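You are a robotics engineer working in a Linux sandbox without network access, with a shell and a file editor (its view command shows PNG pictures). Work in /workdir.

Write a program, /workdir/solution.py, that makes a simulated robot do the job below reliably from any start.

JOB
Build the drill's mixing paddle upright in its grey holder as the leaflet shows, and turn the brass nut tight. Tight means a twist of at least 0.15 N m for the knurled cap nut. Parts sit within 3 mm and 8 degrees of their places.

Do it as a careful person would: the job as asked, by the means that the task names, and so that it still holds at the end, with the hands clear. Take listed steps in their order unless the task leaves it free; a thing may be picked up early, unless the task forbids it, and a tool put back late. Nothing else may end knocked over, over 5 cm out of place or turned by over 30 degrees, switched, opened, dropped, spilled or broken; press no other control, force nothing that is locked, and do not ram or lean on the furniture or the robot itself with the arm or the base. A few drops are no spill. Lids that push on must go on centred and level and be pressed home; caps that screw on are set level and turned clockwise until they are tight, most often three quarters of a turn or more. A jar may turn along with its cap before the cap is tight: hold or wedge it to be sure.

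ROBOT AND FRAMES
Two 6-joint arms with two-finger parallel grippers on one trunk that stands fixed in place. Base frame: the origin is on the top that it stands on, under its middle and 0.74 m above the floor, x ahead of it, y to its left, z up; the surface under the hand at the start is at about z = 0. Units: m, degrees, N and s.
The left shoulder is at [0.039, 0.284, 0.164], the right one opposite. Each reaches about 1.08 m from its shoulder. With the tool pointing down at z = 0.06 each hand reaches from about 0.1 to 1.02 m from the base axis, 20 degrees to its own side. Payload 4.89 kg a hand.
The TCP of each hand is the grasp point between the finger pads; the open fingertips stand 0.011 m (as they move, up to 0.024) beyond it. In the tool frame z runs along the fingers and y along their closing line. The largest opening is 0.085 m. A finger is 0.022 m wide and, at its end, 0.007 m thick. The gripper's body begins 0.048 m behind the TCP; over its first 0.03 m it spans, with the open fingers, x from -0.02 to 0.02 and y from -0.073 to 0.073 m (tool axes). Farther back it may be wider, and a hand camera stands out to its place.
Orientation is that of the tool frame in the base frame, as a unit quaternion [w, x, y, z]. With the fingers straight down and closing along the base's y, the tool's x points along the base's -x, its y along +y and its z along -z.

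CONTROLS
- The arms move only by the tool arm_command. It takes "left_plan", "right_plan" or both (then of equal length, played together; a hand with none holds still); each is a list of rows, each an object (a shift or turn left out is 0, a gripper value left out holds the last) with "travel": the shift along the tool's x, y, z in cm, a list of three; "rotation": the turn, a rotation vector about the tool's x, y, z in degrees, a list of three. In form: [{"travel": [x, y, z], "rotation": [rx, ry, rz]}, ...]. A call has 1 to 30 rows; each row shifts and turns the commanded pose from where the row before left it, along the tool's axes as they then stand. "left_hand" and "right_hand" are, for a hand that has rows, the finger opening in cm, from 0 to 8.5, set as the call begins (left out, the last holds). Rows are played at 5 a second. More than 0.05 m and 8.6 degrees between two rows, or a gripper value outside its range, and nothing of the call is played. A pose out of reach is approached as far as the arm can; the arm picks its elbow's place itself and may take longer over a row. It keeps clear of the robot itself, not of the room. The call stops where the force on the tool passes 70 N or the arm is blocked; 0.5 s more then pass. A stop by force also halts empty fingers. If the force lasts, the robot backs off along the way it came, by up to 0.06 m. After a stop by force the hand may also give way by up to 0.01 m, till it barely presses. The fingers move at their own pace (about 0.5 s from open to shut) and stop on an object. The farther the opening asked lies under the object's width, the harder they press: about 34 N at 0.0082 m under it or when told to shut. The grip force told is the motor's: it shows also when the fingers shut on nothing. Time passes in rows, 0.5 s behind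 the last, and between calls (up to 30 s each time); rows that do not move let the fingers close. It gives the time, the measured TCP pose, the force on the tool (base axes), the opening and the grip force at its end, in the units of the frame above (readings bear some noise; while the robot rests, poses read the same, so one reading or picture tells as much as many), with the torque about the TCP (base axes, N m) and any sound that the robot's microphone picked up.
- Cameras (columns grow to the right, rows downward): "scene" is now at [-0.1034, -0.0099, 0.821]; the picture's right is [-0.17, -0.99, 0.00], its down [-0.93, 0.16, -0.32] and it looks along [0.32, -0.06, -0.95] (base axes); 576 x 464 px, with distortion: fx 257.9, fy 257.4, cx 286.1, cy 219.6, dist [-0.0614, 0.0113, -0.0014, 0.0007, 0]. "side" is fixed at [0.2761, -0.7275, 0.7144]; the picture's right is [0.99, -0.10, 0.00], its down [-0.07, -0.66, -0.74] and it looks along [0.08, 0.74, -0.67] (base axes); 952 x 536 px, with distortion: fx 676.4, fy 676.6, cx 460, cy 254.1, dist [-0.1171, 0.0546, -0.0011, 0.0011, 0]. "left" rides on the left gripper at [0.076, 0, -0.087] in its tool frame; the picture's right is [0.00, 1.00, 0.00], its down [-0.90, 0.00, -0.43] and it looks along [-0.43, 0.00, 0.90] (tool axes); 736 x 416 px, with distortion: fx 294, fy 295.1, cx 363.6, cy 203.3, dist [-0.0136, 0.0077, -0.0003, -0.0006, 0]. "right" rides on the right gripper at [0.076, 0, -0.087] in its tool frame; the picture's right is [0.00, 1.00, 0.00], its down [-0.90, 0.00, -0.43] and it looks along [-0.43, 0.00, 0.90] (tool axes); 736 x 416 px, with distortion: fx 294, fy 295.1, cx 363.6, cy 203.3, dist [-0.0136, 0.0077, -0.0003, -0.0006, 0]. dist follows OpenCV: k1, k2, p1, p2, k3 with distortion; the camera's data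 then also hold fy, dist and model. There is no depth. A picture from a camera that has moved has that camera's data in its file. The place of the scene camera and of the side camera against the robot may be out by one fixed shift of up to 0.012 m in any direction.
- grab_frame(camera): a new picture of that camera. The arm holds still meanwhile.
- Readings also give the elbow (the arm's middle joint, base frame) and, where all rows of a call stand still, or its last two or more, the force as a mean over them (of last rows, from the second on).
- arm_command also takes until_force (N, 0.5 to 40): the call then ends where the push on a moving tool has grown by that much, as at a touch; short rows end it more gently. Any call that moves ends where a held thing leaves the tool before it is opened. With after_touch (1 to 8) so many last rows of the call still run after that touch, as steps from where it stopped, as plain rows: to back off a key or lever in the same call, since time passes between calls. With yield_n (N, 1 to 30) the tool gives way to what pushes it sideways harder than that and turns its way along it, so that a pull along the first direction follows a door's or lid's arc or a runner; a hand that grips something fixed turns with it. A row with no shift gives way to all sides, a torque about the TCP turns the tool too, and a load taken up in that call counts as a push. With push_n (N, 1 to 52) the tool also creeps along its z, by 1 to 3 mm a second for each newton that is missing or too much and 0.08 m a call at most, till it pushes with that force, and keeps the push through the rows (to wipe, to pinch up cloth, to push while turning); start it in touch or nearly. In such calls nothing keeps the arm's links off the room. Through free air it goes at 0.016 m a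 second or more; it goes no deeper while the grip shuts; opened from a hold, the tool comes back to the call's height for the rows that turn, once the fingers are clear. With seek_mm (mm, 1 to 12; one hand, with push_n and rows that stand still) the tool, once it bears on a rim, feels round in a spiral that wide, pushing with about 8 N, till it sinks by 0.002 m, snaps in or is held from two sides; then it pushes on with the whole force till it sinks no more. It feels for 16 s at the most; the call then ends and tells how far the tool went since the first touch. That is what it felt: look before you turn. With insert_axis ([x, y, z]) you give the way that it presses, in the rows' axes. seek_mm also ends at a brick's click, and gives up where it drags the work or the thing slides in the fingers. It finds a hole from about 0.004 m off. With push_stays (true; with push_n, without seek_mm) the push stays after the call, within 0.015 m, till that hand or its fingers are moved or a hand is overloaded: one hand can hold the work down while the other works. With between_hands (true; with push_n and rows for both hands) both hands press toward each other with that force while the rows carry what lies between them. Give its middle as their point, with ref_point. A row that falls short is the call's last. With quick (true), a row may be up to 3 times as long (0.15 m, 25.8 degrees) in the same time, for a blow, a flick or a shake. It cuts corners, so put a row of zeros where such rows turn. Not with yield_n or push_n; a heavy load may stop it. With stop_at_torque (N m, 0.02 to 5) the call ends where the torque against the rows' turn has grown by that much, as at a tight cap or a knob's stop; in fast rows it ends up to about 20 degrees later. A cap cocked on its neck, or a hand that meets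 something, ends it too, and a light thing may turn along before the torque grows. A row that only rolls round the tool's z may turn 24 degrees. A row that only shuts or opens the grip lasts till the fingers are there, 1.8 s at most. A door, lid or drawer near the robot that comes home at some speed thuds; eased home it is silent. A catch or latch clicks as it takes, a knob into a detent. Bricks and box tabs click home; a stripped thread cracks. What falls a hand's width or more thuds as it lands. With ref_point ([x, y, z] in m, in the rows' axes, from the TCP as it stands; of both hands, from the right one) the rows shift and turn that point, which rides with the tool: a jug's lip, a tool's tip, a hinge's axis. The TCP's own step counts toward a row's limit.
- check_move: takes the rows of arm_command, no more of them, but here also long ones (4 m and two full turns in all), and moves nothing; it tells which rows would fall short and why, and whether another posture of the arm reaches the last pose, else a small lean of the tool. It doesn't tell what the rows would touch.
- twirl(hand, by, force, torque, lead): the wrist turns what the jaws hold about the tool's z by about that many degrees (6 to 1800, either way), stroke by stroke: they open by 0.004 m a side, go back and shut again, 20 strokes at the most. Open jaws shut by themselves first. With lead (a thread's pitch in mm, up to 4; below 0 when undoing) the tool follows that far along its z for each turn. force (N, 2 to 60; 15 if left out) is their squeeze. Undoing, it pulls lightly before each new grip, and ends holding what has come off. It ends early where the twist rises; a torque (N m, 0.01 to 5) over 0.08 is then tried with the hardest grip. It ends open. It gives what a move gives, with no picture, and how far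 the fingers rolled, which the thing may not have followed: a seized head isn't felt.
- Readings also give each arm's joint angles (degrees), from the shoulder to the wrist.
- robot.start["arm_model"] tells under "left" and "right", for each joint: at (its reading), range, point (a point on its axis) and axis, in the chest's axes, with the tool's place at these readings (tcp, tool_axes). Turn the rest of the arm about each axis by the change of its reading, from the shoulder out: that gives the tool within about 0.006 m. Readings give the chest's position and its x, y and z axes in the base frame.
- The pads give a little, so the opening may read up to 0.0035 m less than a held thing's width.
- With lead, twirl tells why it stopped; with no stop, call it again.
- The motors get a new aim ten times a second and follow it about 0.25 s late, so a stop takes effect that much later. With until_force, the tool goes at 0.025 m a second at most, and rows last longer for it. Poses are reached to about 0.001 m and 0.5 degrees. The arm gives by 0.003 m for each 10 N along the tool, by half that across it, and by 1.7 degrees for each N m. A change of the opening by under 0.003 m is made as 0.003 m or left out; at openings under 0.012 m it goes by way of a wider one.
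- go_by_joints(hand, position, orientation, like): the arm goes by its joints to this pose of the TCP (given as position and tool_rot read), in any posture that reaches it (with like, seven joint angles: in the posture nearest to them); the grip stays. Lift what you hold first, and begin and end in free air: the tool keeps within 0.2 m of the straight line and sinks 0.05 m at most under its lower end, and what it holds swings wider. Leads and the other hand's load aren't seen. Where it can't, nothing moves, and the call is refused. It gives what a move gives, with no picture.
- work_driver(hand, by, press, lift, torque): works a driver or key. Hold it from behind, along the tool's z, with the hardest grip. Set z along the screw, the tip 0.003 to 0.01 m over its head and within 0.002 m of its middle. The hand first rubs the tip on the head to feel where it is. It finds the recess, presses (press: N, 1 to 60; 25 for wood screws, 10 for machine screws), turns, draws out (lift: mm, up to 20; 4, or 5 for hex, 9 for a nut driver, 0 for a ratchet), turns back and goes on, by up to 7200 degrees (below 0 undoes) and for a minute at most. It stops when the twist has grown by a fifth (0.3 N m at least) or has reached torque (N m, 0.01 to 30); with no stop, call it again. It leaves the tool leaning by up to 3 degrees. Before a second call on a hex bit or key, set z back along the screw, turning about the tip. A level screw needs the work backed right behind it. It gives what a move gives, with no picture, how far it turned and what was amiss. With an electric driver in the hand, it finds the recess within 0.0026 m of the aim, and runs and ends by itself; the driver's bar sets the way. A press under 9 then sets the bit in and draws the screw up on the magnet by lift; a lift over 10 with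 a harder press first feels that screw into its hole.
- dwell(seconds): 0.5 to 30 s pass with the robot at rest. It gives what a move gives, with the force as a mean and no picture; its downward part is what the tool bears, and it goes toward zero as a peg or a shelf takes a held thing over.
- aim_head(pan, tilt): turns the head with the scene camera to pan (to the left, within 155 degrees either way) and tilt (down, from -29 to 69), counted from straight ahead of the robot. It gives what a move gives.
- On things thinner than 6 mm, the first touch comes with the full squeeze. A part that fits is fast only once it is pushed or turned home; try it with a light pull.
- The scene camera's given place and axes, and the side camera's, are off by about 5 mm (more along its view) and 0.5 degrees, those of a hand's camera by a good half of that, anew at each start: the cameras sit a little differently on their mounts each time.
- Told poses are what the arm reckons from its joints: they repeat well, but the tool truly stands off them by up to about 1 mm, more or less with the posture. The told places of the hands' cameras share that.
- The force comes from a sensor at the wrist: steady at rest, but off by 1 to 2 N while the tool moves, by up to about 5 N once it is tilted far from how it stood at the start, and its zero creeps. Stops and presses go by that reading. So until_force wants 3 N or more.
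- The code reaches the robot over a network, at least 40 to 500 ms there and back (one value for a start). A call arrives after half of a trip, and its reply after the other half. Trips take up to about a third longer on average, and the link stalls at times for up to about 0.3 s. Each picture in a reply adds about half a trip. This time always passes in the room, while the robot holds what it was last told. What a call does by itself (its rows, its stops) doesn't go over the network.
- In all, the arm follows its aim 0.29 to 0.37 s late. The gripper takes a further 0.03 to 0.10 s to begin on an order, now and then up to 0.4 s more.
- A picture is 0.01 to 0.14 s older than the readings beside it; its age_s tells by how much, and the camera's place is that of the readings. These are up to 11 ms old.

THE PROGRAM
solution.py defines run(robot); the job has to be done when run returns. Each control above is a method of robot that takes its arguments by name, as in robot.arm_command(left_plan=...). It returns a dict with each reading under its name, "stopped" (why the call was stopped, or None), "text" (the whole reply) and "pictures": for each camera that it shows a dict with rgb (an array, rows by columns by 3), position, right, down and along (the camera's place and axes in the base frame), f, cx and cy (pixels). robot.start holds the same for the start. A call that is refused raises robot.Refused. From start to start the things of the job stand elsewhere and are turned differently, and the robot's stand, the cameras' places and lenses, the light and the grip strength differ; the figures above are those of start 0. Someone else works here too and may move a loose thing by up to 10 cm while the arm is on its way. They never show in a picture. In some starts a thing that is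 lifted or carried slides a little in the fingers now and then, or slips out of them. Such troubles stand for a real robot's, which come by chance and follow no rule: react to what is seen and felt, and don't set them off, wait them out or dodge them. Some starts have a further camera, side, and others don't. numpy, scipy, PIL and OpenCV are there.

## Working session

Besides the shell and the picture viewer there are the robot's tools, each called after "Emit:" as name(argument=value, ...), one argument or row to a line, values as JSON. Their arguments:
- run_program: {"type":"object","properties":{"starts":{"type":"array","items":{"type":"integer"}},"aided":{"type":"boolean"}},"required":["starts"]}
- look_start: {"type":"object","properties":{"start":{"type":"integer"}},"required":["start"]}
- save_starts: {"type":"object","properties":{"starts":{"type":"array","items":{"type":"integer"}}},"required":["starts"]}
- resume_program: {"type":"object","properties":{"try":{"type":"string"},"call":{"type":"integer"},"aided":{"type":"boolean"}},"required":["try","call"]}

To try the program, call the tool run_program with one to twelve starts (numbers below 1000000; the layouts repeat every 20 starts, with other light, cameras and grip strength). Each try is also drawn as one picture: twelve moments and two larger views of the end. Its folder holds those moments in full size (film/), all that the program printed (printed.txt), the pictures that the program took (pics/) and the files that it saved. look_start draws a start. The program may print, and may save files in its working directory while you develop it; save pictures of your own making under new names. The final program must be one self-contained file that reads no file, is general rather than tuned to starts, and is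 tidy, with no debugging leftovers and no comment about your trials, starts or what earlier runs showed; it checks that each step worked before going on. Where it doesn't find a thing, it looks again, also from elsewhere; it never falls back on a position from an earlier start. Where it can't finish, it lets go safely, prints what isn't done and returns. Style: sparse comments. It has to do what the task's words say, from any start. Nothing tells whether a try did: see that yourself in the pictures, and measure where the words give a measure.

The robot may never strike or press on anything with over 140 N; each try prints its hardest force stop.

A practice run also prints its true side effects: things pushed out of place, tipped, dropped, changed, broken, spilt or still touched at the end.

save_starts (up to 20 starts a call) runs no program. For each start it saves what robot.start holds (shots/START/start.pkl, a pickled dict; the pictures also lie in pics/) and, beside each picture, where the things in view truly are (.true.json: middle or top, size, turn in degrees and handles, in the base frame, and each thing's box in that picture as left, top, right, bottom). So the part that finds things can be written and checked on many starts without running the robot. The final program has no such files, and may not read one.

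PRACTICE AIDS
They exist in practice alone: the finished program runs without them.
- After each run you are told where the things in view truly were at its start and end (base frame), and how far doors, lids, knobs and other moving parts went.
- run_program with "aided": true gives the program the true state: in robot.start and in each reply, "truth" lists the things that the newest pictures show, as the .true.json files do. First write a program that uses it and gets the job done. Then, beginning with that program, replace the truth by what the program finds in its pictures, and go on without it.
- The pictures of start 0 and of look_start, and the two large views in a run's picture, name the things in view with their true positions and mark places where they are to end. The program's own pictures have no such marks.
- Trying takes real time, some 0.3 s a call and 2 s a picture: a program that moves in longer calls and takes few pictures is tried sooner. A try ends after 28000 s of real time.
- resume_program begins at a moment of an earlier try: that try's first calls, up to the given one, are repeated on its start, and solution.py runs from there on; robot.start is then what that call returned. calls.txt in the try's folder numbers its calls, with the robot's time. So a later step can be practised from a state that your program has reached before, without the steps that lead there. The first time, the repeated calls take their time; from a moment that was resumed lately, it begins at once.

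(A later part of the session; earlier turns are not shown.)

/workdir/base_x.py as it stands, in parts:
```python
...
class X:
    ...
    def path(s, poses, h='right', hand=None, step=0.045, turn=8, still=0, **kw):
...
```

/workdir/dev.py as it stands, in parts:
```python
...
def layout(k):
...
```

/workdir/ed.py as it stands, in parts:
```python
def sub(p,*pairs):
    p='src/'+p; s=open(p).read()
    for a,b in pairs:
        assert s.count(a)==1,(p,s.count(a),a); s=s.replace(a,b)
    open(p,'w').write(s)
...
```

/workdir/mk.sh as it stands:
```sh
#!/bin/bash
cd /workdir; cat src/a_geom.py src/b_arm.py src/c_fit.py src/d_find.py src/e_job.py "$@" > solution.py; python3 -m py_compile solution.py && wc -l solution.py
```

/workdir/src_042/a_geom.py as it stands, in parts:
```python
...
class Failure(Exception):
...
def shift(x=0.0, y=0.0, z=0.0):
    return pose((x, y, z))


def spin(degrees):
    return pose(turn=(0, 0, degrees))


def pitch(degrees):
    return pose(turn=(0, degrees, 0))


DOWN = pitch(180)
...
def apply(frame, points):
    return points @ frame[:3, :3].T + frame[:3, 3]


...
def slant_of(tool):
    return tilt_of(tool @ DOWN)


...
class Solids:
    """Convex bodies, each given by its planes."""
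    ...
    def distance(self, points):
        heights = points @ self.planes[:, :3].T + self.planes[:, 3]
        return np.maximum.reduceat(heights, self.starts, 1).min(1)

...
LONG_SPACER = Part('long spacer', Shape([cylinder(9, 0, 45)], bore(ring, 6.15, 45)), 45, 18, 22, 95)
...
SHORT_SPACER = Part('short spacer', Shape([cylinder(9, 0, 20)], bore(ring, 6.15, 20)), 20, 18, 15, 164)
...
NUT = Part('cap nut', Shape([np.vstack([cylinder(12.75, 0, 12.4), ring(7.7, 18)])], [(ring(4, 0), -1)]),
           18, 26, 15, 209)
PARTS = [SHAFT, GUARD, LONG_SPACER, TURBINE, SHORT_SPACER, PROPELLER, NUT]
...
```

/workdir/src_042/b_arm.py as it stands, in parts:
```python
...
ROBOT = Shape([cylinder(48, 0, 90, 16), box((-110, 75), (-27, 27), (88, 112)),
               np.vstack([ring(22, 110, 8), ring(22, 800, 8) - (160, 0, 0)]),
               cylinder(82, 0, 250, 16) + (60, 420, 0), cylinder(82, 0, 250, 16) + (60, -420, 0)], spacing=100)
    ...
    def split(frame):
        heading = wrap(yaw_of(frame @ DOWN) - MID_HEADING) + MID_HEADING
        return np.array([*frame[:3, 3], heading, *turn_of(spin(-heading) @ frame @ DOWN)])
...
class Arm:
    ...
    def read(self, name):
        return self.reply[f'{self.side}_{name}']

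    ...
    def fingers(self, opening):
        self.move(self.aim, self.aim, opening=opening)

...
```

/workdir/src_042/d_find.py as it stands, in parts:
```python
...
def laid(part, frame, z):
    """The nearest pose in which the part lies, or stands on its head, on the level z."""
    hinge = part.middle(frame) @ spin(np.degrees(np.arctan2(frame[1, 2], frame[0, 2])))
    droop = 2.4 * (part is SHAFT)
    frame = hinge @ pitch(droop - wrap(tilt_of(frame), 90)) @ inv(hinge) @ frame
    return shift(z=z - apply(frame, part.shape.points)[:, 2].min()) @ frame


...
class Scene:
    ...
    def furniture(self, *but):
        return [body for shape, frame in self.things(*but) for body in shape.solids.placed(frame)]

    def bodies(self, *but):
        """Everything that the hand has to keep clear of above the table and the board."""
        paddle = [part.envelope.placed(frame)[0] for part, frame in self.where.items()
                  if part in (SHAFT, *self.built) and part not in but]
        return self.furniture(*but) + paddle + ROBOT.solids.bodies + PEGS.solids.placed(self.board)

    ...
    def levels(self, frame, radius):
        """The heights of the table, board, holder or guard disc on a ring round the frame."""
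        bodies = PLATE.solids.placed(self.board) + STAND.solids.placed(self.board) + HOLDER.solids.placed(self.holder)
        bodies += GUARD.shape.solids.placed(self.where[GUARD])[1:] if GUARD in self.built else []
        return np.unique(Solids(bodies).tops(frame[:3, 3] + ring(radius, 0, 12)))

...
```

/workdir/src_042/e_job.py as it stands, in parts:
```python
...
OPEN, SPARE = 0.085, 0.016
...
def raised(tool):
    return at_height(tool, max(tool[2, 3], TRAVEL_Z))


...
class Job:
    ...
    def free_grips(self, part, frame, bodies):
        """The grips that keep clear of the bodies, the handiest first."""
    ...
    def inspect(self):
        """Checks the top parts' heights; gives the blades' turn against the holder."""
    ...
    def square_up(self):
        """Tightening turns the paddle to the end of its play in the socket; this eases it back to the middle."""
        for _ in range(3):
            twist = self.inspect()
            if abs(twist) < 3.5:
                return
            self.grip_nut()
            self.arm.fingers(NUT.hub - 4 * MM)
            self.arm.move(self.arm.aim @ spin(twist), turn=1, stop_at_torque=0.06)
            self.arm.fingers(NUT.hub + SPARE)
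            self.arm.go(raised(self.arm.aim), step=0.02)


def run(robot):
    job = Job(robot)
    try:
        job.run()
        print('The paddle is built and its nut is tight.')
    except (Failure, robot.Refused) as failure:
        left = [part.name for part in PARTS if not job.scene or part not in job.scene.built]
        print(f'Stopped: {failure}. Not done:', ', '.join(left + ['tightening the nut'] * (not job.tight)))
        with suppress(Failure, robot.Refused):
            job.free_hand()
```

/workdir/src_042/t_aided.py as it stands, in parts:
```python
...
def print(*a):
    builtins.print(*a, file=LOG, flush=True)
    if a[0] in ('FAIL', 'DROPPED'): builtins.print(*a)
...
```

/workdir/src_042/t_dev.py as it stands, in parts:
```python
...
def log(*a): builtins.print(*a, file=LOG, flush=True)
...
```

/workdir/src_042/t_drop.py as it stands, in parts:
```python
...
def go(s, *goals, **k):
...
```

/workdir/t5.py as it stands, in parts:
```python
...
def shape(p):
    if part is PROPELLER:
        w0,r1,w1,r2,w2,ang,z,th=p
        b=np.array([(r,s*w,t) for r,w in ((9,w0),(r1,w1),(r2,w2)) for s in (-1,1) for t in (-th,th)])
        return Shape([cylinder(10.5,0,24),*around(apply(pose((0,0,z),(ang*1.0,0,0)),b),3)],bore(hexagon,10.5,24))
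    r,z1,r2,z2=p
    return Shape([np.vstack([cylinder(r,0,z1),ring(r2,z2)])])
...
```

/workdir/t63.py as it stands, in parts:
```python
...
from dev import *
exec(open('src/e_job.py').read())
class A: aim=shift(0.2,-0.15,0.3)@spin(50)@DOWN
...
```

View /workdir/runs/043_start335/film.png

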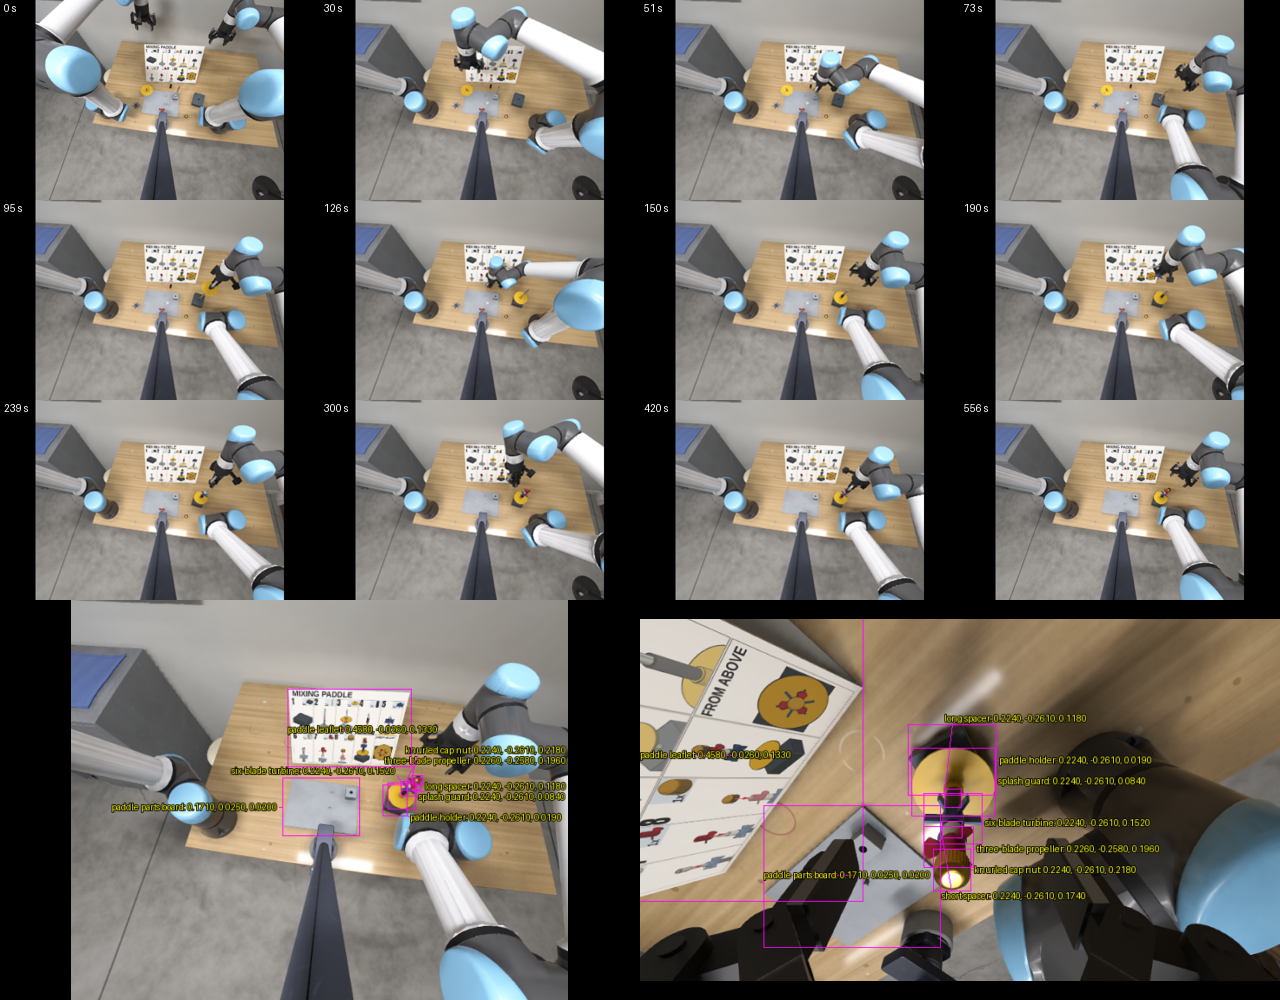

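```bash
cd /workdir && python3 - <<'E'
from ed import *
sub('e_job.py',
("""            self.arm.fingers(NUT.hub + SPARE)
            self.arm.go(raised(self.arm.aim), step=0.02)


def run""", """            self.arm.fingers(NUT.hub + SPARE)
            self.arm.go(raised(self.arm.aim), step=0.02)
        if abs(self.inspect()) > 8:
            raise Failure('the paddle stands turned in its socket')


def run"""),
("""    except (Failure, robot.Refused) as failure:
        left = [part.name for part in PARTS if not job.scene or part not in job.scene.built]
        print(f'Stopped: {failure}. Not done:', ', '.join(left + ['tightening the nut'] * (not job.tight)))
""", """    except Exception as failure:
        left = [part.name for part in PARTS if not job.scene or part not in job.scene.built]
        left += ['tightening the nut'] * (not job.tight) + ['the last check']
        print(f'Stopped: {failure}. Not done:', ', '.join(left))
"""))
E
tail -32 src/e_job.py; cat src/t_drop.py src/t_six.py src/t_rain.py; cat dr.sh
```

```text
            found = self.scene.fit_built(part, self.scene.where[part], views)
            if found is None or abs(found[2, 3] - part.seat) > 3 * MM:
                raise Failure(f'the {part.name} is not seen on its seat')
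            twists.append(wrap(yaw_of(inv(self.scene.holder) @ found), 60))
        return np.mean(twists[1:])

    def square_up(self):
        """Tightening turns the paddle to the end of its play in the socket; this eases it back to the middle."""
        for _ in range(3):
            twist = self.inspect()
            if abs(twist) < 3.5:
                return
            self.grip_nut()
            self.arm.fingers(NUT.hub - 4 * MM)
            self.arm.move(self.arm.aim @ spin(twist), turn=1, stop_at_torque=0.06)
            self.arm.fingers(NUT.hub + SPARE)
            self.arm.go(raised(self.arm.aim), step=0.02)
        if abs(self.inspect()) > 8:
            raise Failure('the paddle stands turned in its socket')


def run(robot):
    job = Job(robot)
    try:
        job.run()
        print('The paddle is built and its nut is tight.')
    except Exception as failure:
        left = [part.name for part in PARTS if not job.scene or part not in job.scene.built]
        left += ['tightening the nut'] * (not job.tight) + ['the last check']
        print(f'Stopped: {failure}. Not done:', ', '.join(left))
        with suppress(Failure, robot.Refused):
            job.free_hand()

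# ---- forced drops (dev only)
RNG = []; DROPPED = set(); DROP_PARTS = PARTS; DROP_P = 1.0
_go = Arm.go
def go(s, *goals, **k):
    job = JOB[0]
    if not RNG: RNG.append(np.random.default_rng(int(abs(s.robot.start['pictures']['right']['rgb'].astype(int).sum()))))
    rng = RNG[0]
    if s is job.arm and job.held in DROP_PARTS and job.held not in DROPPED and traceback.extract_stack()[-2].name in ('aim_at_stack',) and rng.random() < 0.9:
        frames = [s.aim]
        for g in goals: frames += between(frames[-1], g, 0.045, 8)
        part = job.held; DROPPED.add(part); n = rng.integers(max(1, len(frames) // 3), max(2, len(frames) - 2, len(frames) // 3 + 1))
        _go(s, *frames[1:n + 1]); at = s.tool @ job.in_hand
        s.move(*(frames[n + 1:n + 4] or [s.aim]), s.aim, opening=part.hub + 0.006); s.move(s.aim, s.aim, s.aim, s.aim); s.fingers(0)
        log('DROP', part.name, 'from', pf(part, at), 'holder', job.scene.holder[:2, 3] * 1000)
        raise Failure('forced drop')
    return _go(s, *goals, **k)
Arm.go = go
DROP_PARTS = [LONG_SPACER, SHORT_SPACER, NUT, PROPELLER]
def no_twirl(s):
    s.park_left_arm(); s.survey()
    for part in PARTS: s.build_in(part)
Job.run = no_twirl
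DROP_PARTS = []
def rain(s):
    s.park_left_arm(); s.survey(); rng = np.random.default_rng(int(s.scene.holder[0, 3] * 1e5))
    for part in PARTS[:0:-1] * 2:
        try:
            if part not in s.scene.where: continue
            s.pick(part); goal = shift(*s.scene.holder[:2, 3], 0.3) @ spin(50) @ DOWN
            frames = between(s.arm.aim, goal, 0.045, 8); n = rng.integers(1, len(frames))
            _go(s.arm, *frames[:n]); at = s.arm.tool @ s.in_hand
            s.arm.move(*frames[n:n + 3], frames[n:n + 3][-1], opening=part.hub + 0.006); s.held = None
            s.robot.dwell(seconds=4); TRUTH.clear()
            for cam in ('scene', 'right'):
                for t in s.robot.r.grab_frame(camera=cam).get('truth') or []: TRUTH[t['name']] = t
            log('DROP', part.name, 'from', pf(part, at), '->', tr(part))
            t = TRUTH.get(TRUE[part.name])
            if t and t['tilt'] < 3 and part not in (PROPELLER, TURBINE, GUARD): s.scene.where[part] = shift(*t['centre'][:2], t['centre'][2] - part.height / 2)
        except Failure as e: log('FAIL', e); s.free_hand(); s.scene.where.pop(part, None)
Job.run = rain
for d in runs/$1_*; do echo $d; grep -h "^DROP\|^search.*fallen\|leant\|passed its limit\|plan_pick.*lean [3-9][0-9]" $d/log.txt | sed 's/yaw [-0-9.]* //g; s/holder.*//' | cut -c1-120 | uniq; done
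```

```bash
cd /workdir && ./mk.sh src/t_dev.py src/t_drop.py src/t_six.py
```

```text
1493 solution.py
```

Emit:
run_program(
  starts=[342,343,344,345,346,347],
  aided=true,
)

```text
start 342: the program ran to its end; ended at 356 s after 275 calls; force stops 0; side effects: none; picture: runs/044_start342/film.png
truly, at the start (base frame, m): paddle holder middle [0.147, -0.213, 0.019], turned 17.0 degrees; paddle shaft middle [0.225, -0.03, 0.114], turned -90.0 degrees; splash guard middle [0.21, 0.15, 0.019], turned -90.0 degrees; long spacer middle [0.26, 0.017, 0.031], turned -177.0 degrees; six-blade turbine middle [0.079, 0.264, 0.012], turned 177.0 degrees; short spacer middle [0.145, -0.015, 0.018], turned 106.0 degrees; three-blade propeller middle [0.105, 0.077, 0.02], turned -70.0 degrees; knurled cap nut middle [0.128, -0.094, 0.009], turned -45.0 degrees; paddle leaflet middle [0.452, 0.061, 0.133], turned -84.0 degrees
truly, at the end (base frame, m): paddle holder middle [0.147, -0.213, 0.019], turned 17.0 degrees; paddle shaft middle [0.147, -0.213, 0.111], turned -103.0 degrees; splash guard middle [0.147, -0.213, 0.084], turned -82.0 degrees; long spacer middle [0.092, -0.16, 0.009], turned 127.0 degrees; six-blade turbine middle [0.079, 0.264, 0.012], turned 177.0 degrees; short spacer middle [0.145, -0.015, 0.018], turned 106.0 degrees; three-blade propeller middle [0.105, 0.077, 0.02], turned -70.0 degrees; knurled cap nut middle [0.128, -0.094, 0.009], turned -45.0 degrees; paddle leaflet middle [0.452, 0.061, 0.133], turned -84.0 degrees; paddle parts board middle [0.17, 0.075, 0.02], turned -90.0 degrees
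long spacer: forced drop
long spacer: the long spacer cannot be reached
long spacer: the long spacer cannot be reached
long spacer: the long spacer cannot be reached
long spacer: the long spacer cannot be reached
long spacer: the long spacer cannot be reached
long spacer: the long spacer cannot be reached
long spacer: the long spacer cannot be reached
Stopped: the long spacer could not be put on. Not done: long spacer, turbine, short spacer, propeller, cap nut, tightening the nut, the last check

start 343: the program ran to its end; ended at 438 s after 347 calls; force stops 0; side effects: none; picture: runs/044_start343/film.png
truly, at the start (base frame, m): paddle holder middle [0.195, -0.188, 0.019], turned -91.0 degrees; paddle shaft middle [0.225, -0.03, 0.114], turned -90.0 degrees; splash guard middle [0.249, 0.231, 0.017], turned -178.0 degrees; long spacer middle [0.23, 0.045, 0.031], turned -90.0 degrees; six-blade turbine middle [0.109, 0.276, 0.012], turned -175.0 degrees; short spacer middle [0.162, -0.022, 0.018], turned 179.0 degrees; three-blade propeller middle [0.105, 0.077, 0.02], turned -70.0 degrees; knurled cap nut middle [0.079, -0.106, 0.009], turned 99.0 degrees; paddle leaflet middle [0.458, 0.088, 0.133], turned -97.0 degrees
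truly, at the end (base frame, m): paddle holder middle [0.195, -0.188, 0.019], turned -91.0 degrees; paddle shaft middle [0.195, -0.188, 0.111], turned -91.0 degrees; splash guard middle [0.195, -0.187, 0.084], turned -180.0 degrees; long spacer middle [0.195, -0.187, 0.118], turned -90.0 degrees; six-blade turbine middle [0.195, -0.188, 0.152], turned 149.0 degrees; short spacer middle [0.195, -0.187, 0.174], turned 139.0 degrees; three-blade propeller middle [0.195, -0.191, 0.196], turned -91.0 degrees; knurled cap nut middle [0.195, -0.188, 0.224], turned 104.0 degrees; paddle parts board middle [0.17, 0.075, 0.02], turned -90.0 degrees
long spacer: forced drop
short spacer: forced drop
propeller: forced drop
The paddle is built and its nut is tight.

start 344: the program ran to its end; ended at 2670 s after 1858 calls; force stops 0; side effects: none; picture: runs/044_start344/film.png
truly, at the start (base frame, m): paddle holder middle [0.179, -0.195, 0.019], turned -72.0 degrees; paddle shaft middle [0.225, -0.03, 0.114], turned -90.0 degrees; splash guard middle [0.203, 0.212, 0.019], turned 146.0 degrees; long spacer middle [0.23, 0.045, 0.031], turned -90.0 degrees; six-blade turbine middle [0.041, 0.177, 0.012], turned -147.0 degrees; short spacer middle [0.105, 0.015, 0.018], turned -174.0 degrees; three-blade propeller middle [0.177, 0.086, 0.02], turned 104.0 degrees; knurled cap nut middle [0.171, 0.002, 0.017], turned 100.0 degrees; paddle leaflet middle [0.456, 0.052, 0.133], turned -102.0 degrees
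truly, at the end (base frame, m): paddle holder middle [0.179, -0.195, 0.019], turned -72.0 degrees; paddle shaft middle [0.178, -0.195, 0.111], turned -72.0 degrees; splash guard middle [0.178, -0.195, 0.084], turned 150.0 degrees; long spacer middle [-0.04, -0.035, 0.009], turned -77.0 degrees; six-blade turbine middle [0.041, 0.177, 0.012], turned -147.0 degrees; short spacer middle [0.105, 0.015, 0.018], turned -174.0 degrees; three-blade propeller middle [0.177, 0.086, 0.02], turned 104.0 degrees; knurled cap nut middle [0.171, 0.002, 0.017], turned 100.0 degrees; paddle leaflet middle [0.456, 0.052, 0.133], turned -102.0 degrees; paddle parts board middle [0.17, 0.075, 0.02], turned -90.0 degrees
long spacer: forced drop
long spacer: the fingers did not get round the long spacer
long spacer: the long spacer was not found
long spacer: the fingers did not get round the long spacer
long spacer: the long spacer cannot be reached
long spacer: the fingers did not get round the long spacer
long spacer: the long spacer cannot be reached
long spacer: the long spacer cannot be reached
Stopped: the long spacer could not be put on. Not done: long spacer, turbine, short spacer, propeller, cap nut, tightening the nut, the last check

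start 345: the program ran to its end; ended at 577 s after 386 calls; force stops 0; side effects: none; picture: runs/044_start345/film.png
truly, at the start (base frame, m): paddle holder middle [0.145, -0.183, 0.019], turned 19.0 degrees; paddle shaft middle [0.225, -0.03, 0.114], turned -90.0 degrees; splash guard middle [0.254, 0.143, 0.019], turned 93.0 degrees; long spacer middle [0.248, 0.02, 0.031], turned -54.0 degrees; six-blade turbine middle [0.066, 0.27, 0.012], turned 133.0 degrees; short spacer middle [0.111, -0.102, 0.01], turned 163.0 degrees; three-blade propeller middle [0.131, 0.07, 0.02], turned 100.0 degrees; knurled cap nut middle [0.093, 0.017, 0.017], turned -18.0 degrees; paddle leaflet middle [0.459, 0.066, 0.133], turned -97.0 degrees
truly, at the end (base frame, m): paddle holder middle [0.145, -0.183, 0.019], turned 19.0 degrees; paddle shaft middle [0.146, -0.183, 0.111], turned -101.0 degrees; splash guard middle [0.145, -0.182, 0.084], turned 99.0 degrees; long spacer middle [0.146, -0.182, 0.118], turned -39.0 degrees; six-blade turbine middle [0.145, -0.182, 0.152], turned 139.0 degrees; short spacer middle [0.154, -0.124, 0.01], turned 126.0 degrees; three-blade propeller middle [0.131, 0.07, 0.02], turned 100.0 degrees; knurled cap nut middle [0.093, 0.017, 0.017], turned -18.0 degrees; paddle parts board middle [0.17, 0.075, 0.02], turned -90.0 degrees; paddle leaflet middle [0.459, 0.066, 0.133], turned -97.0 degrees
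long spacer: forced drop
short spacer: forced drop
short spacer: the short spacer cannot be reached
short spacer: the short spacer cannot be reached
short spacer: the short spacer cannot be reached
short spacer: the short spacer cannot be reached
short spacer: the short spacer cannot be reached
short spacer: the short spacer cannot be reached
short spacer: the short spacer cannot be reached
Stopped: the short spacer could not be put on. Not done: short spacer, propeller, cap nut, tightening the nut, the last check

start 346: the program ran to its end; ended at 444 s after 279 calls; force stops 0; side effects: none; picture: runs/044_start346/film.png
truly, at the start (base frame, m): paddle holder middle [0.158, -0.178, 0.019], turned -132.0 degrees; paddle shaft middle [0.225, -0.03, 0.114], turned -90.0 degrees; splash guard middle [0.253, 0.221, 0.018], turned 59.0 degrees; long spacer middle [0.256, 0.019, 0.031], turned 38.0 degrees; six-blade turbine middle [0.058, 0.154, 0.018], turned -159.0 degrees; short spacer middle [0.167, -0.021, 0.018], turned 113.0 degrees; three-blade propeller middle [0.19, 0.061, 0.02], turned -108.0 degrees; knurled cap nut middle [0.113, -0.079, 0.009], turned -130.0 degrees; paddle leaflet middle [0.442, 0.043, 0.133], turned -90.0 degrees
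truly, at the end (base frame, m): paddle holder middle [0.158, -0.178, 0.019], turned -132.0 degrees; paddle shaft middle [0.157, -0.178, 0.111], turned -71.0 degrees; splash guard middle [0.157, -0.178, 0.084], turned 59.0 degrees; long spacer middle [0.162, -0.102, 0.009], turned 79.0 degrees; six-blade turbine middle [0.058, 0.154, 0.018], turned -159.0 degrees; short spacer middle [0.167, -0.021, 0.018], turned 113.0 degrees; three-blade propeller middle [0.19, 0.061, 0.02], turned -108.0 degrees; knurled cap nut middle [0.113, -0.079, 0.009], turned -130.0 degrees; paddle leaflet middle [0.442, 0.043, 0.133], turned -90.0 degrees; paddle parts board middle [0.17, 0.075, 0.02], turned -90.0 degrees
long spacer: forced drop
long spacer: the long spacer cannot be reached
long spacer: the long spacer cannot be reached
long spacer: the long spacer cannot be reached
long spacer: the long spacer cannot be reached
long spacer: the long spacer cannot be reached
long spacer: the long spacer cannot be reached
long spacer: the long spacer cannot be reached
Stopped: the long spacer could not be put on. Not done: long spacer, turbine, short spacer, propeller, cap nut, tightening the nut, the last check

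start 347: the program ran to its end; ended at 731 s after 516 calls; force stops 0; side effects: none; picture: runs/044_start347/film.png
truly, at the start (base frame, m): paddle holder middle [0.198, -0.061, 0.019], turned 150.0 degrees; paddle shaft middle [0.225, 0.07, 0.114], turned -90.0 degrees; splash guard middle [0.249, 0.225, 0.019], turned 101.0 degrees; long spacer middle [0.306, 0.117, 0.023], turned 136.0 degrees; six-blade turbine middle [0.193, 0.331, 0.017], turned -155.0 degrees; short spacer middle [0.165, 0.145, 0.018], turned -90.0 degrees; three-blade propeller middle [0.105, 0.177, 0.02], turned -70.0 degrees; knurled cap nut middle [0.168, 0.101, 0.017], turned -58.0 degrees; paddle leaflet middle [0.446, 0.192, 0.133], turned -90.0 degrees; paddle parts board middle [0.17, 0.175, 0.02], turned -90.0 degrees
truly, at the end (base frame, m): paddle holder middle [0.198, -0.061, 0.019], turned 150.0 degrees; paddle shaft middle [0.198, -0.062, 0.111], turned -89.0 degrees; splash guard middle [0.197, -0.062, 0.084], turned 102.0 degrees; long spacer middle [0.198, -0.062, 0.118], turned -35.0 degrees; six-blade turbine middle [0.198, -0.062, 0.152], turned 151.0 degrees; short spacer middle [0.197, -0.061, 0.174], turned -54.0 degrees; three-blade propeller middle [0.198, -0.065, 0.196], turned -89.0 degrees; knurled cap nut middle [0.198, -0.062, 0.224], turned -62.0 degrees; paddle parts board middle [0.167, 0.175, 0.02], turned -89.0 degrees; paddle leaflet middle [0.446, 0.192, 0.133], turned -90.0 degrees
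long spacer: forced drop
long spacer: it has to be stood up and taken from above
short spacer: forced drop
short spacer: the short spacer cannot be reached
short spacer: it has to be stood up and taken from above
short spacer: it has to be stood up and taken from above
propeller: forced drop
cap nut: forced drop
The paddle is built and its nut is tight.
```

```bash
cd /workdir && cat > t64.py <<'E'
import glob,re,os
n=0
for d in sorted(glob.glob('runs/*_start*')):
    f=d+'/log.txt'
    if not os.path.exists(f): continue
    L=open(f).read()
    if 'DROP' in L or 'FLIP' in L or 'forced' in L: continue
    n+=1; part=None; t0=None
    lines=L.split('\n')
    for i,l in enumerate(lines):
        if l.startswith('plan_pick =='): part=l.split('== ')[1].split(' lean')[0]
        m=re.match(r'   #(\d+) t(\d+) .*?\[(.*?)\] tilt.* op ([\d.]+)',l)
        if m:
            t=int(m[2]); o=float(m[4])
            if "'right_hand': 0}" in l: t0=t; op=o; p0=m[3]
            elif 'right_hand' in l or 'twirl' in l: t0=None
            elif t0 is not None and op>0.004 and (o<0.003 or 'left the tool' in l):
                nxt=[x for x in lines[i:] if x.startswith('search '+part)][:1]
                hold=[x for x in lines[:i] if x.startswith('track_holder True')][-1:]
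                print(d[5:],part,'+%ds'%(t-t0),'at',m[3],'| holder',hold[0][18:34] if hold else '', '|',nxt[0][len('search '+part):][:70] if nxt else '', '| OK' if 'is tight' in L else '| FAIL'); t0=None
print(n)
E
python3 t64.py; cat t62.py
```

```text
015_start9 cap nut +6s at 173.4  -3.7 299.9 | holder [ 141.7 -136.9   |   True c [170.5  13.1  17. ] yaw -1.6 tilt 0.0 | true c [170.  13.  17 | OK
027_start39 cap nut +2s at 106.  -52.8  69.7 | holder [ 174.9 -216.7   |  fallen True c [ 88.6 -53.5  17. ] yaw 0.1 tilt 0.0 |  | OK
033_start127 cap nut +6s at 168.   60.2 300.3 | holder [197.2 -60.2   0 |  fallen True c [164.9  69.5  17. ] yaw -1.5 tilt 0.0 |  | OK
036_start252 cap nut +2s at 106.2  21.8  55.5 | holder [ 208.3 -154.2   |  fallen True c [100.4  22.1  17. ] yaw 1.8 tilt 0.0 |  | OK
037_start11 cap nut +3s at   70.  -144.   265.6 | holder [ 189.6 -182.    |  fallen True c [  42.5 -205.7    9. ] yaw 102.9 tilt 180.0 |  | FAIL
037_start11 cap nut +30s at   36.9 -189.6   64.4 | holder [ 189.6 -182.    |   True c [  37.7 -194.7    9. ] yaw 0.5 tilt 0.0 |  | FAIL
037_start217 shaft +3s at 224.7 -29.9 301.  | holder  |  fallen True c [222.3 -35.9 115. ] yaw 25.1 tilt 4.0 |  | OK
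038_start11 cap nut +1s at 157.5 268.   44.6 | holder  |  fallen False  | true c [136. 262.  13.] yaw 86.0 tilt 90 | OK
038_start11 cap nut +3s at 180.8 257.6 213.2 | holder  |  fallen True c [153.  260.9   9. ] yaw 4.6 tilt 0.0 | true c [154. 260 | OK
039_start14 cap nut +2s at 155.  -53.1  54.6 | holder [ 224.5 -189.7   |  fallen True c [153.1 -59.6  17. ] yaw -0.6 tilt 0.0 | true c [153. -6 | OK
042_start313 cap nut +3s at 169.  -22.2 246.5 | holder [ 161.3 -178.5   |  fallen True c [147.8  42.3  17. ] yaw -6.8 tilt 0.0 |  | OK
180
# offline planning over all layouts
import sys
from dev import *
exec(open('src/e_job.py').read())
class A: aim=shift(0.2,-0.15,0.3)@spin(50)@DOWN
def plan(k):
    j=Job.__new__(Job); j.arm=A; j.blocked=[]; j.scene=sc=layout(k); out='%2d '%k; paddle=[]; moved=[]
    for count,part in enumerate(PARTS,1):
        if not any(j.free_grips(part,sc.where[part],sc.bodies(*PARTS[:count])+paddle)):
            g=next(j.free_grips(part,sc.where[part],sc.bodies(part)),None); moved.append(part)
            out+='[move %s %s] '%(part.name,g and round(slant_of(g[1]))); del sc.where[part]; sc.where[part]=next(sc.free_spots(part))
        paddle+=part.envelope.placed(sc.holder@shift(z=part.seat))
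    for part in PARTS:
        f=sc.where[part]; end,g=next(j.free_grips(part,f,sc.bodies(part)))
        c=approach_crowding(f@end@g,hand_points(part.hub+SPARE),Solids(sc.bodies(part)))
        pad=[q.envelope.placed(sc.where[q])[0] for q in sc.built]
        cp=approach_crowding(f@end@g,hand_points(part.hub+SPARE),Solids(pad)) if pad else 0
        out+='| %2.0f %4.1f%s '%(slant_of(g),12-np.sqrt(c*4),'/%4.1f'%(12-np.sqrt(cp*4)) if cp else '     ')
        sc.where[part]=sc.holder@shift(z=part.seat); sc.built.append(part)
    return out
from multiprocessing import Pool
for o in Pool(2).imap(plan,range(20)): print(o,flush=True)
```

```bash
cd /workdir && cat dev.py | head -40; nproc; cat > t65.py <<'E'
# where round the holder can a loose nut / spacer be reached?
import sys
from dev import *
exec(open('src/e_job.py').read())
class A: aim=shift(0.2,-0.15,0.3)@spin(50)@DOWN
def plan(a):
    k,name=a; part={'n':NUT,'s':SHORT_SPACER,'l':LONG_SPACER}[name[0]]
    j=Job.__new__(Job); j.arm=A; j.blocked=[]; j.scene=sc=layout(k); out='layout %d %s holder %s\n'%(k,name,sc.holder[:2,3].round(3))
    for q in PARTS[:PARTS.index(part)]: sc.where[q]=sc.holder@shift(z=q.seat); sc.built.append(q)
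    rng=np.random.default_rng(k)
    for r in (0.06,0.075,0.09,0.105,0.12):
        out+='  r %3d '%(r*1000)
        for ang in range(0,360,30):
            f=shift(*sc.holder[:2,3])@spin(ang)@shift(r); f=f@shift(z=sc.levels(f,0.0).max())
            if name[1]=='l': f=laid(part,f@spin(rng.uniform(0,360))@shift(z=.02)@pitch(90)@shift(z=-part.height/2),f[2,3])
            if Solids(sc.furniture(part)+ROBOT.solids.bodies).distance(apply(f,part.shape.points)).min()<-0.0005: out+='  -'; continue
            sc.where[part]=f
            g=next(j.free_grips(part,f,sc.bodies(part)),None)
            out+='  X' if g is None else ' %2.0f'%slant_of(f@g[0]@g[1])
        out+='\n'
    return out
from multiprocessing import Pool
for o in Pool(2).imap(plan,[(k,n) for k in (0,5,12) for n in ('nu','nl')]): print(o,flush=True)
E
time python3 t65.py
```

```text
import data, time
src=''.join(open('src/'+f).read() for f in ('a_geom.py','b_arm.py','c_fit.py'))
import os
if os.path.exists('src/d_find.py'): src+=open('src/d_find.py').read()
exec(src)
from vt import tile
np.set_printoptions(suppress=True,precision=2,linewidth=200)
TRUE = {'shaft': 'paddle shaft', 'splash guard': 'splash guard', 'long spacer': 'long spacer', 'turbine': 'six-blade turbine', 'short spacer': 'short spacer', 'propeller': 'three-blade propeller', 'cap nut': 'knurled cap nut'}
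def true(T,part):
    t=T[TRUE[part.name]]; f=pose((*t['centre'][:2],t['centre'][2]-part.height/2),(0,0,t['yaw']))
    return f@shift(x=-0.0033) if part is PROPELLER else f
def fixtures(L):
    T={}
    for l in L[:6]: T.update(l['T'])
    t=T['paddle holder']; h=pose((*t['centre'][:2],0),(0,0,t['yaw']))
    t=T['paddle leaflet']; lf=pose((*t['centre'][:2],0),(0,0,t['yaw']+90))@shift(x=-0.0965)
    return T,h,shift(0.17,T['paddle shaft']['centre'][1]+0.105),lf
def view(l,mount): return View(data.pic(l['file']),l['tool'],l['opening'],mount)
def draw(v,items,centre=None,half=40,zoom=6,gamma=0.6,dots=True):
    im=data_rgb(v)
    if centre is None: c=np.array([368,208]); hw,hh=368,208
    else: c=v.project(np.array(centre)); hw=hh=half
    o=c-(hw,hh); M=np.array([[zoom,0,-zoom*o[0]],[0,zoom,-zoom*o[1]]],float)
    out=cv2.warpAffine(im,M,(int(2*hw*zoom),int(2*hh*zoom)),flags=cv2.INTER_CUBIC)
    out=(np.clip(out/255,0,1)**gamma*255).astype(np.uint8)
    for shape,frame in items if dots else ():
        _,px,_=v.outline(shape,frame)
        for p in (px-o)*zoom: cv2.circle(out,(int(round(p[0])),int(round(p[1]))),1,(0,255,0),-1)
    return out
def data_rgb(v): return v.rgb
def layout(k):
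    import json,glob
    T={}
    for f in glob.glob(f'shots/{k}/pics/*.true.json'):
        d=json.load(open(f))
        for t in (d if isinstance(d,list) else d['things']): T[t['name']]=t
    T,h,b,lf=fixtures([{'T':T}])
    s=Scene.__new__(Scene); s.holder,s.board,s.leaflet=h,b,lf; s.where={p:true(T,p) for p in PARTS}; s.built=[]
    s.where[SHAFT]=b@IN_STAND
    return s
2
layout 0 nu holder [ 0.21 -0.21]
  r  60   -  - 32 48  X  -  -  -  X  X  X  -
  r  75   X 32  - 32 48 32  X  X  - 48 40 24
  r  90   8  8 32 24 40 32 48  X  X 48 24 16
  r 105   8 16 16 24 32 40 40  X  X 40 24  8
  r 120   8  8 16 24 32 24 32 48  X 40 24  8

layout 0 nl holder [ 0.21 -0.21]
  r  60   -  - 51 42  X  -  -  -  X  X  X  -
  r  75   X 34  - 32 42 32  X  X  X 50 32 16
  r  90   8 24 42 34 32 32 32  X  X  X 24 16
  r 105  10 10 18 24 32 24 32  X  X  X 24  8
  r 120  10 21 10 24 42 42 32  X  X 32 21 42

layout 5 nu holder [ 0.14 -0.18]
  r  60   -  - 32  X  X  -  -  -  X  X  X  -
  r  75  40 32  - 32 32 40  X  X  -  X 48 48
  r  90   8  8  8 16  X 40 32 48  X  X 40 24
  r 105   8 16 24 32  X 32 32 48  X  X 32 16
  r 120   8  8  8 16  X 40 32 40  X 48 32 16

layout 5 nl holder [ 0.14 -0.18]
  r  60   -  - 32  X  X  -  -  -  X  X  X  -
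  r  75  32 42  - 32  X  X  X  X  X  X  X 42
  r  90   8 34 16 24 21  X  X  X  X  X 32 32
  r 105  21  8 16  X  X 32 32  X  X  X 32 16
  r 120  10 10  2 42  X 24 32 32  X 42 32 16

layout 12 nu holder [ 0.21 -0.15]
  r  60   X  -  -  -  - 24  X  -  -  -  - 24
  r  75  16 32 16  X  X 16 24  X  X  X 24 16
  r  90  16  8  X 24  X  8 24  X  X  X 24  8
  r 105   8  8  0  0 16  0 16 48  X 48 16  8
  r 120   8 16 16  0 16  0 16 40  X 32 16  0

layout 12 nl holder [ 0.21 -0.15]
  r  60  32  -  -  -  - 24 32  -  -  -  - 24
  r  75  16  - 32  X  X 14 24  -  X  X 24 16
  r  90  26 10  X 24  X  8 24  X  X  X 42  8
  r 105  10  2 30  2 14  0 16 34  X  X 16  0
  r 120   8 10 21  2 16 10 34 32  X 32 10 42

real	6m49.478s
user	12m32.904s
sys	0m51.474s
```

```bash
cd /workdir && ./mk.sh && rm -rf src_045 && cp -r src src_045 && cp solution.py solution_final_045.bak && python3 -m pyflakes solution.py 2>&1 | head; grep -n "open(\|pickle\|truth\|LOG\|log(" solution.py; awk 'length>120' solution.py | wc -l; grep -n "#" solution.py | cut -c1-140; python3 - <<'E'
import ast,re
src=open('/workdir/solution.py').read(); t=ast.parse(src)
names=[n.name for n in ast.walk(t) if isinstance(n,(ast.FunctionDef,ast.ClassDef))]+[x.id for n in t.body if isinstance(n,ast.Assign) for tg in n.targets for x in ast.walk(tg) if isinstance(x,ast.Name)]
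print('unused:',[n for n in names if len(re.findall(r'\b%s\b'%n,src))<2])
E
```

```text
1408 solution.py
python3.13: No module named pyflakes
389:        logs = np.log(self.rgb + 8)
0
19:# ---------------------------------------------------------------- poses (4 x 4, m, degrees)
86:# ---------------------------------------------------------------- shapes (given in mm)
229:# ---------------------------------------------------------------- the robot
366:# ---------------------------------------------------------------- fitting shapes to pictures
512:# ---------------------------------------------------------------- finding things
702:    # the holder and what is built in it
749:    # loose parts
782:        if part not in BLADED and is_lying(free.frame):  # a lying rod rolls into line with the pads
876:# ---------------------------------------------------------------- planning
935:    if part is NUT and tilt_of(frame) >= 135:  # taken at a slant, it can be laid on its side
977:# ---------------------------------------------------------------- the job
995:    # looking
1073:        if part in SMALL:  # how it lies shows only from close by
1091:        self.blocked.append(before @ grip)  # so the next look at that place is from elsewhere
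1097:    # picking up and putting down
1216:    # building
unused: []
```

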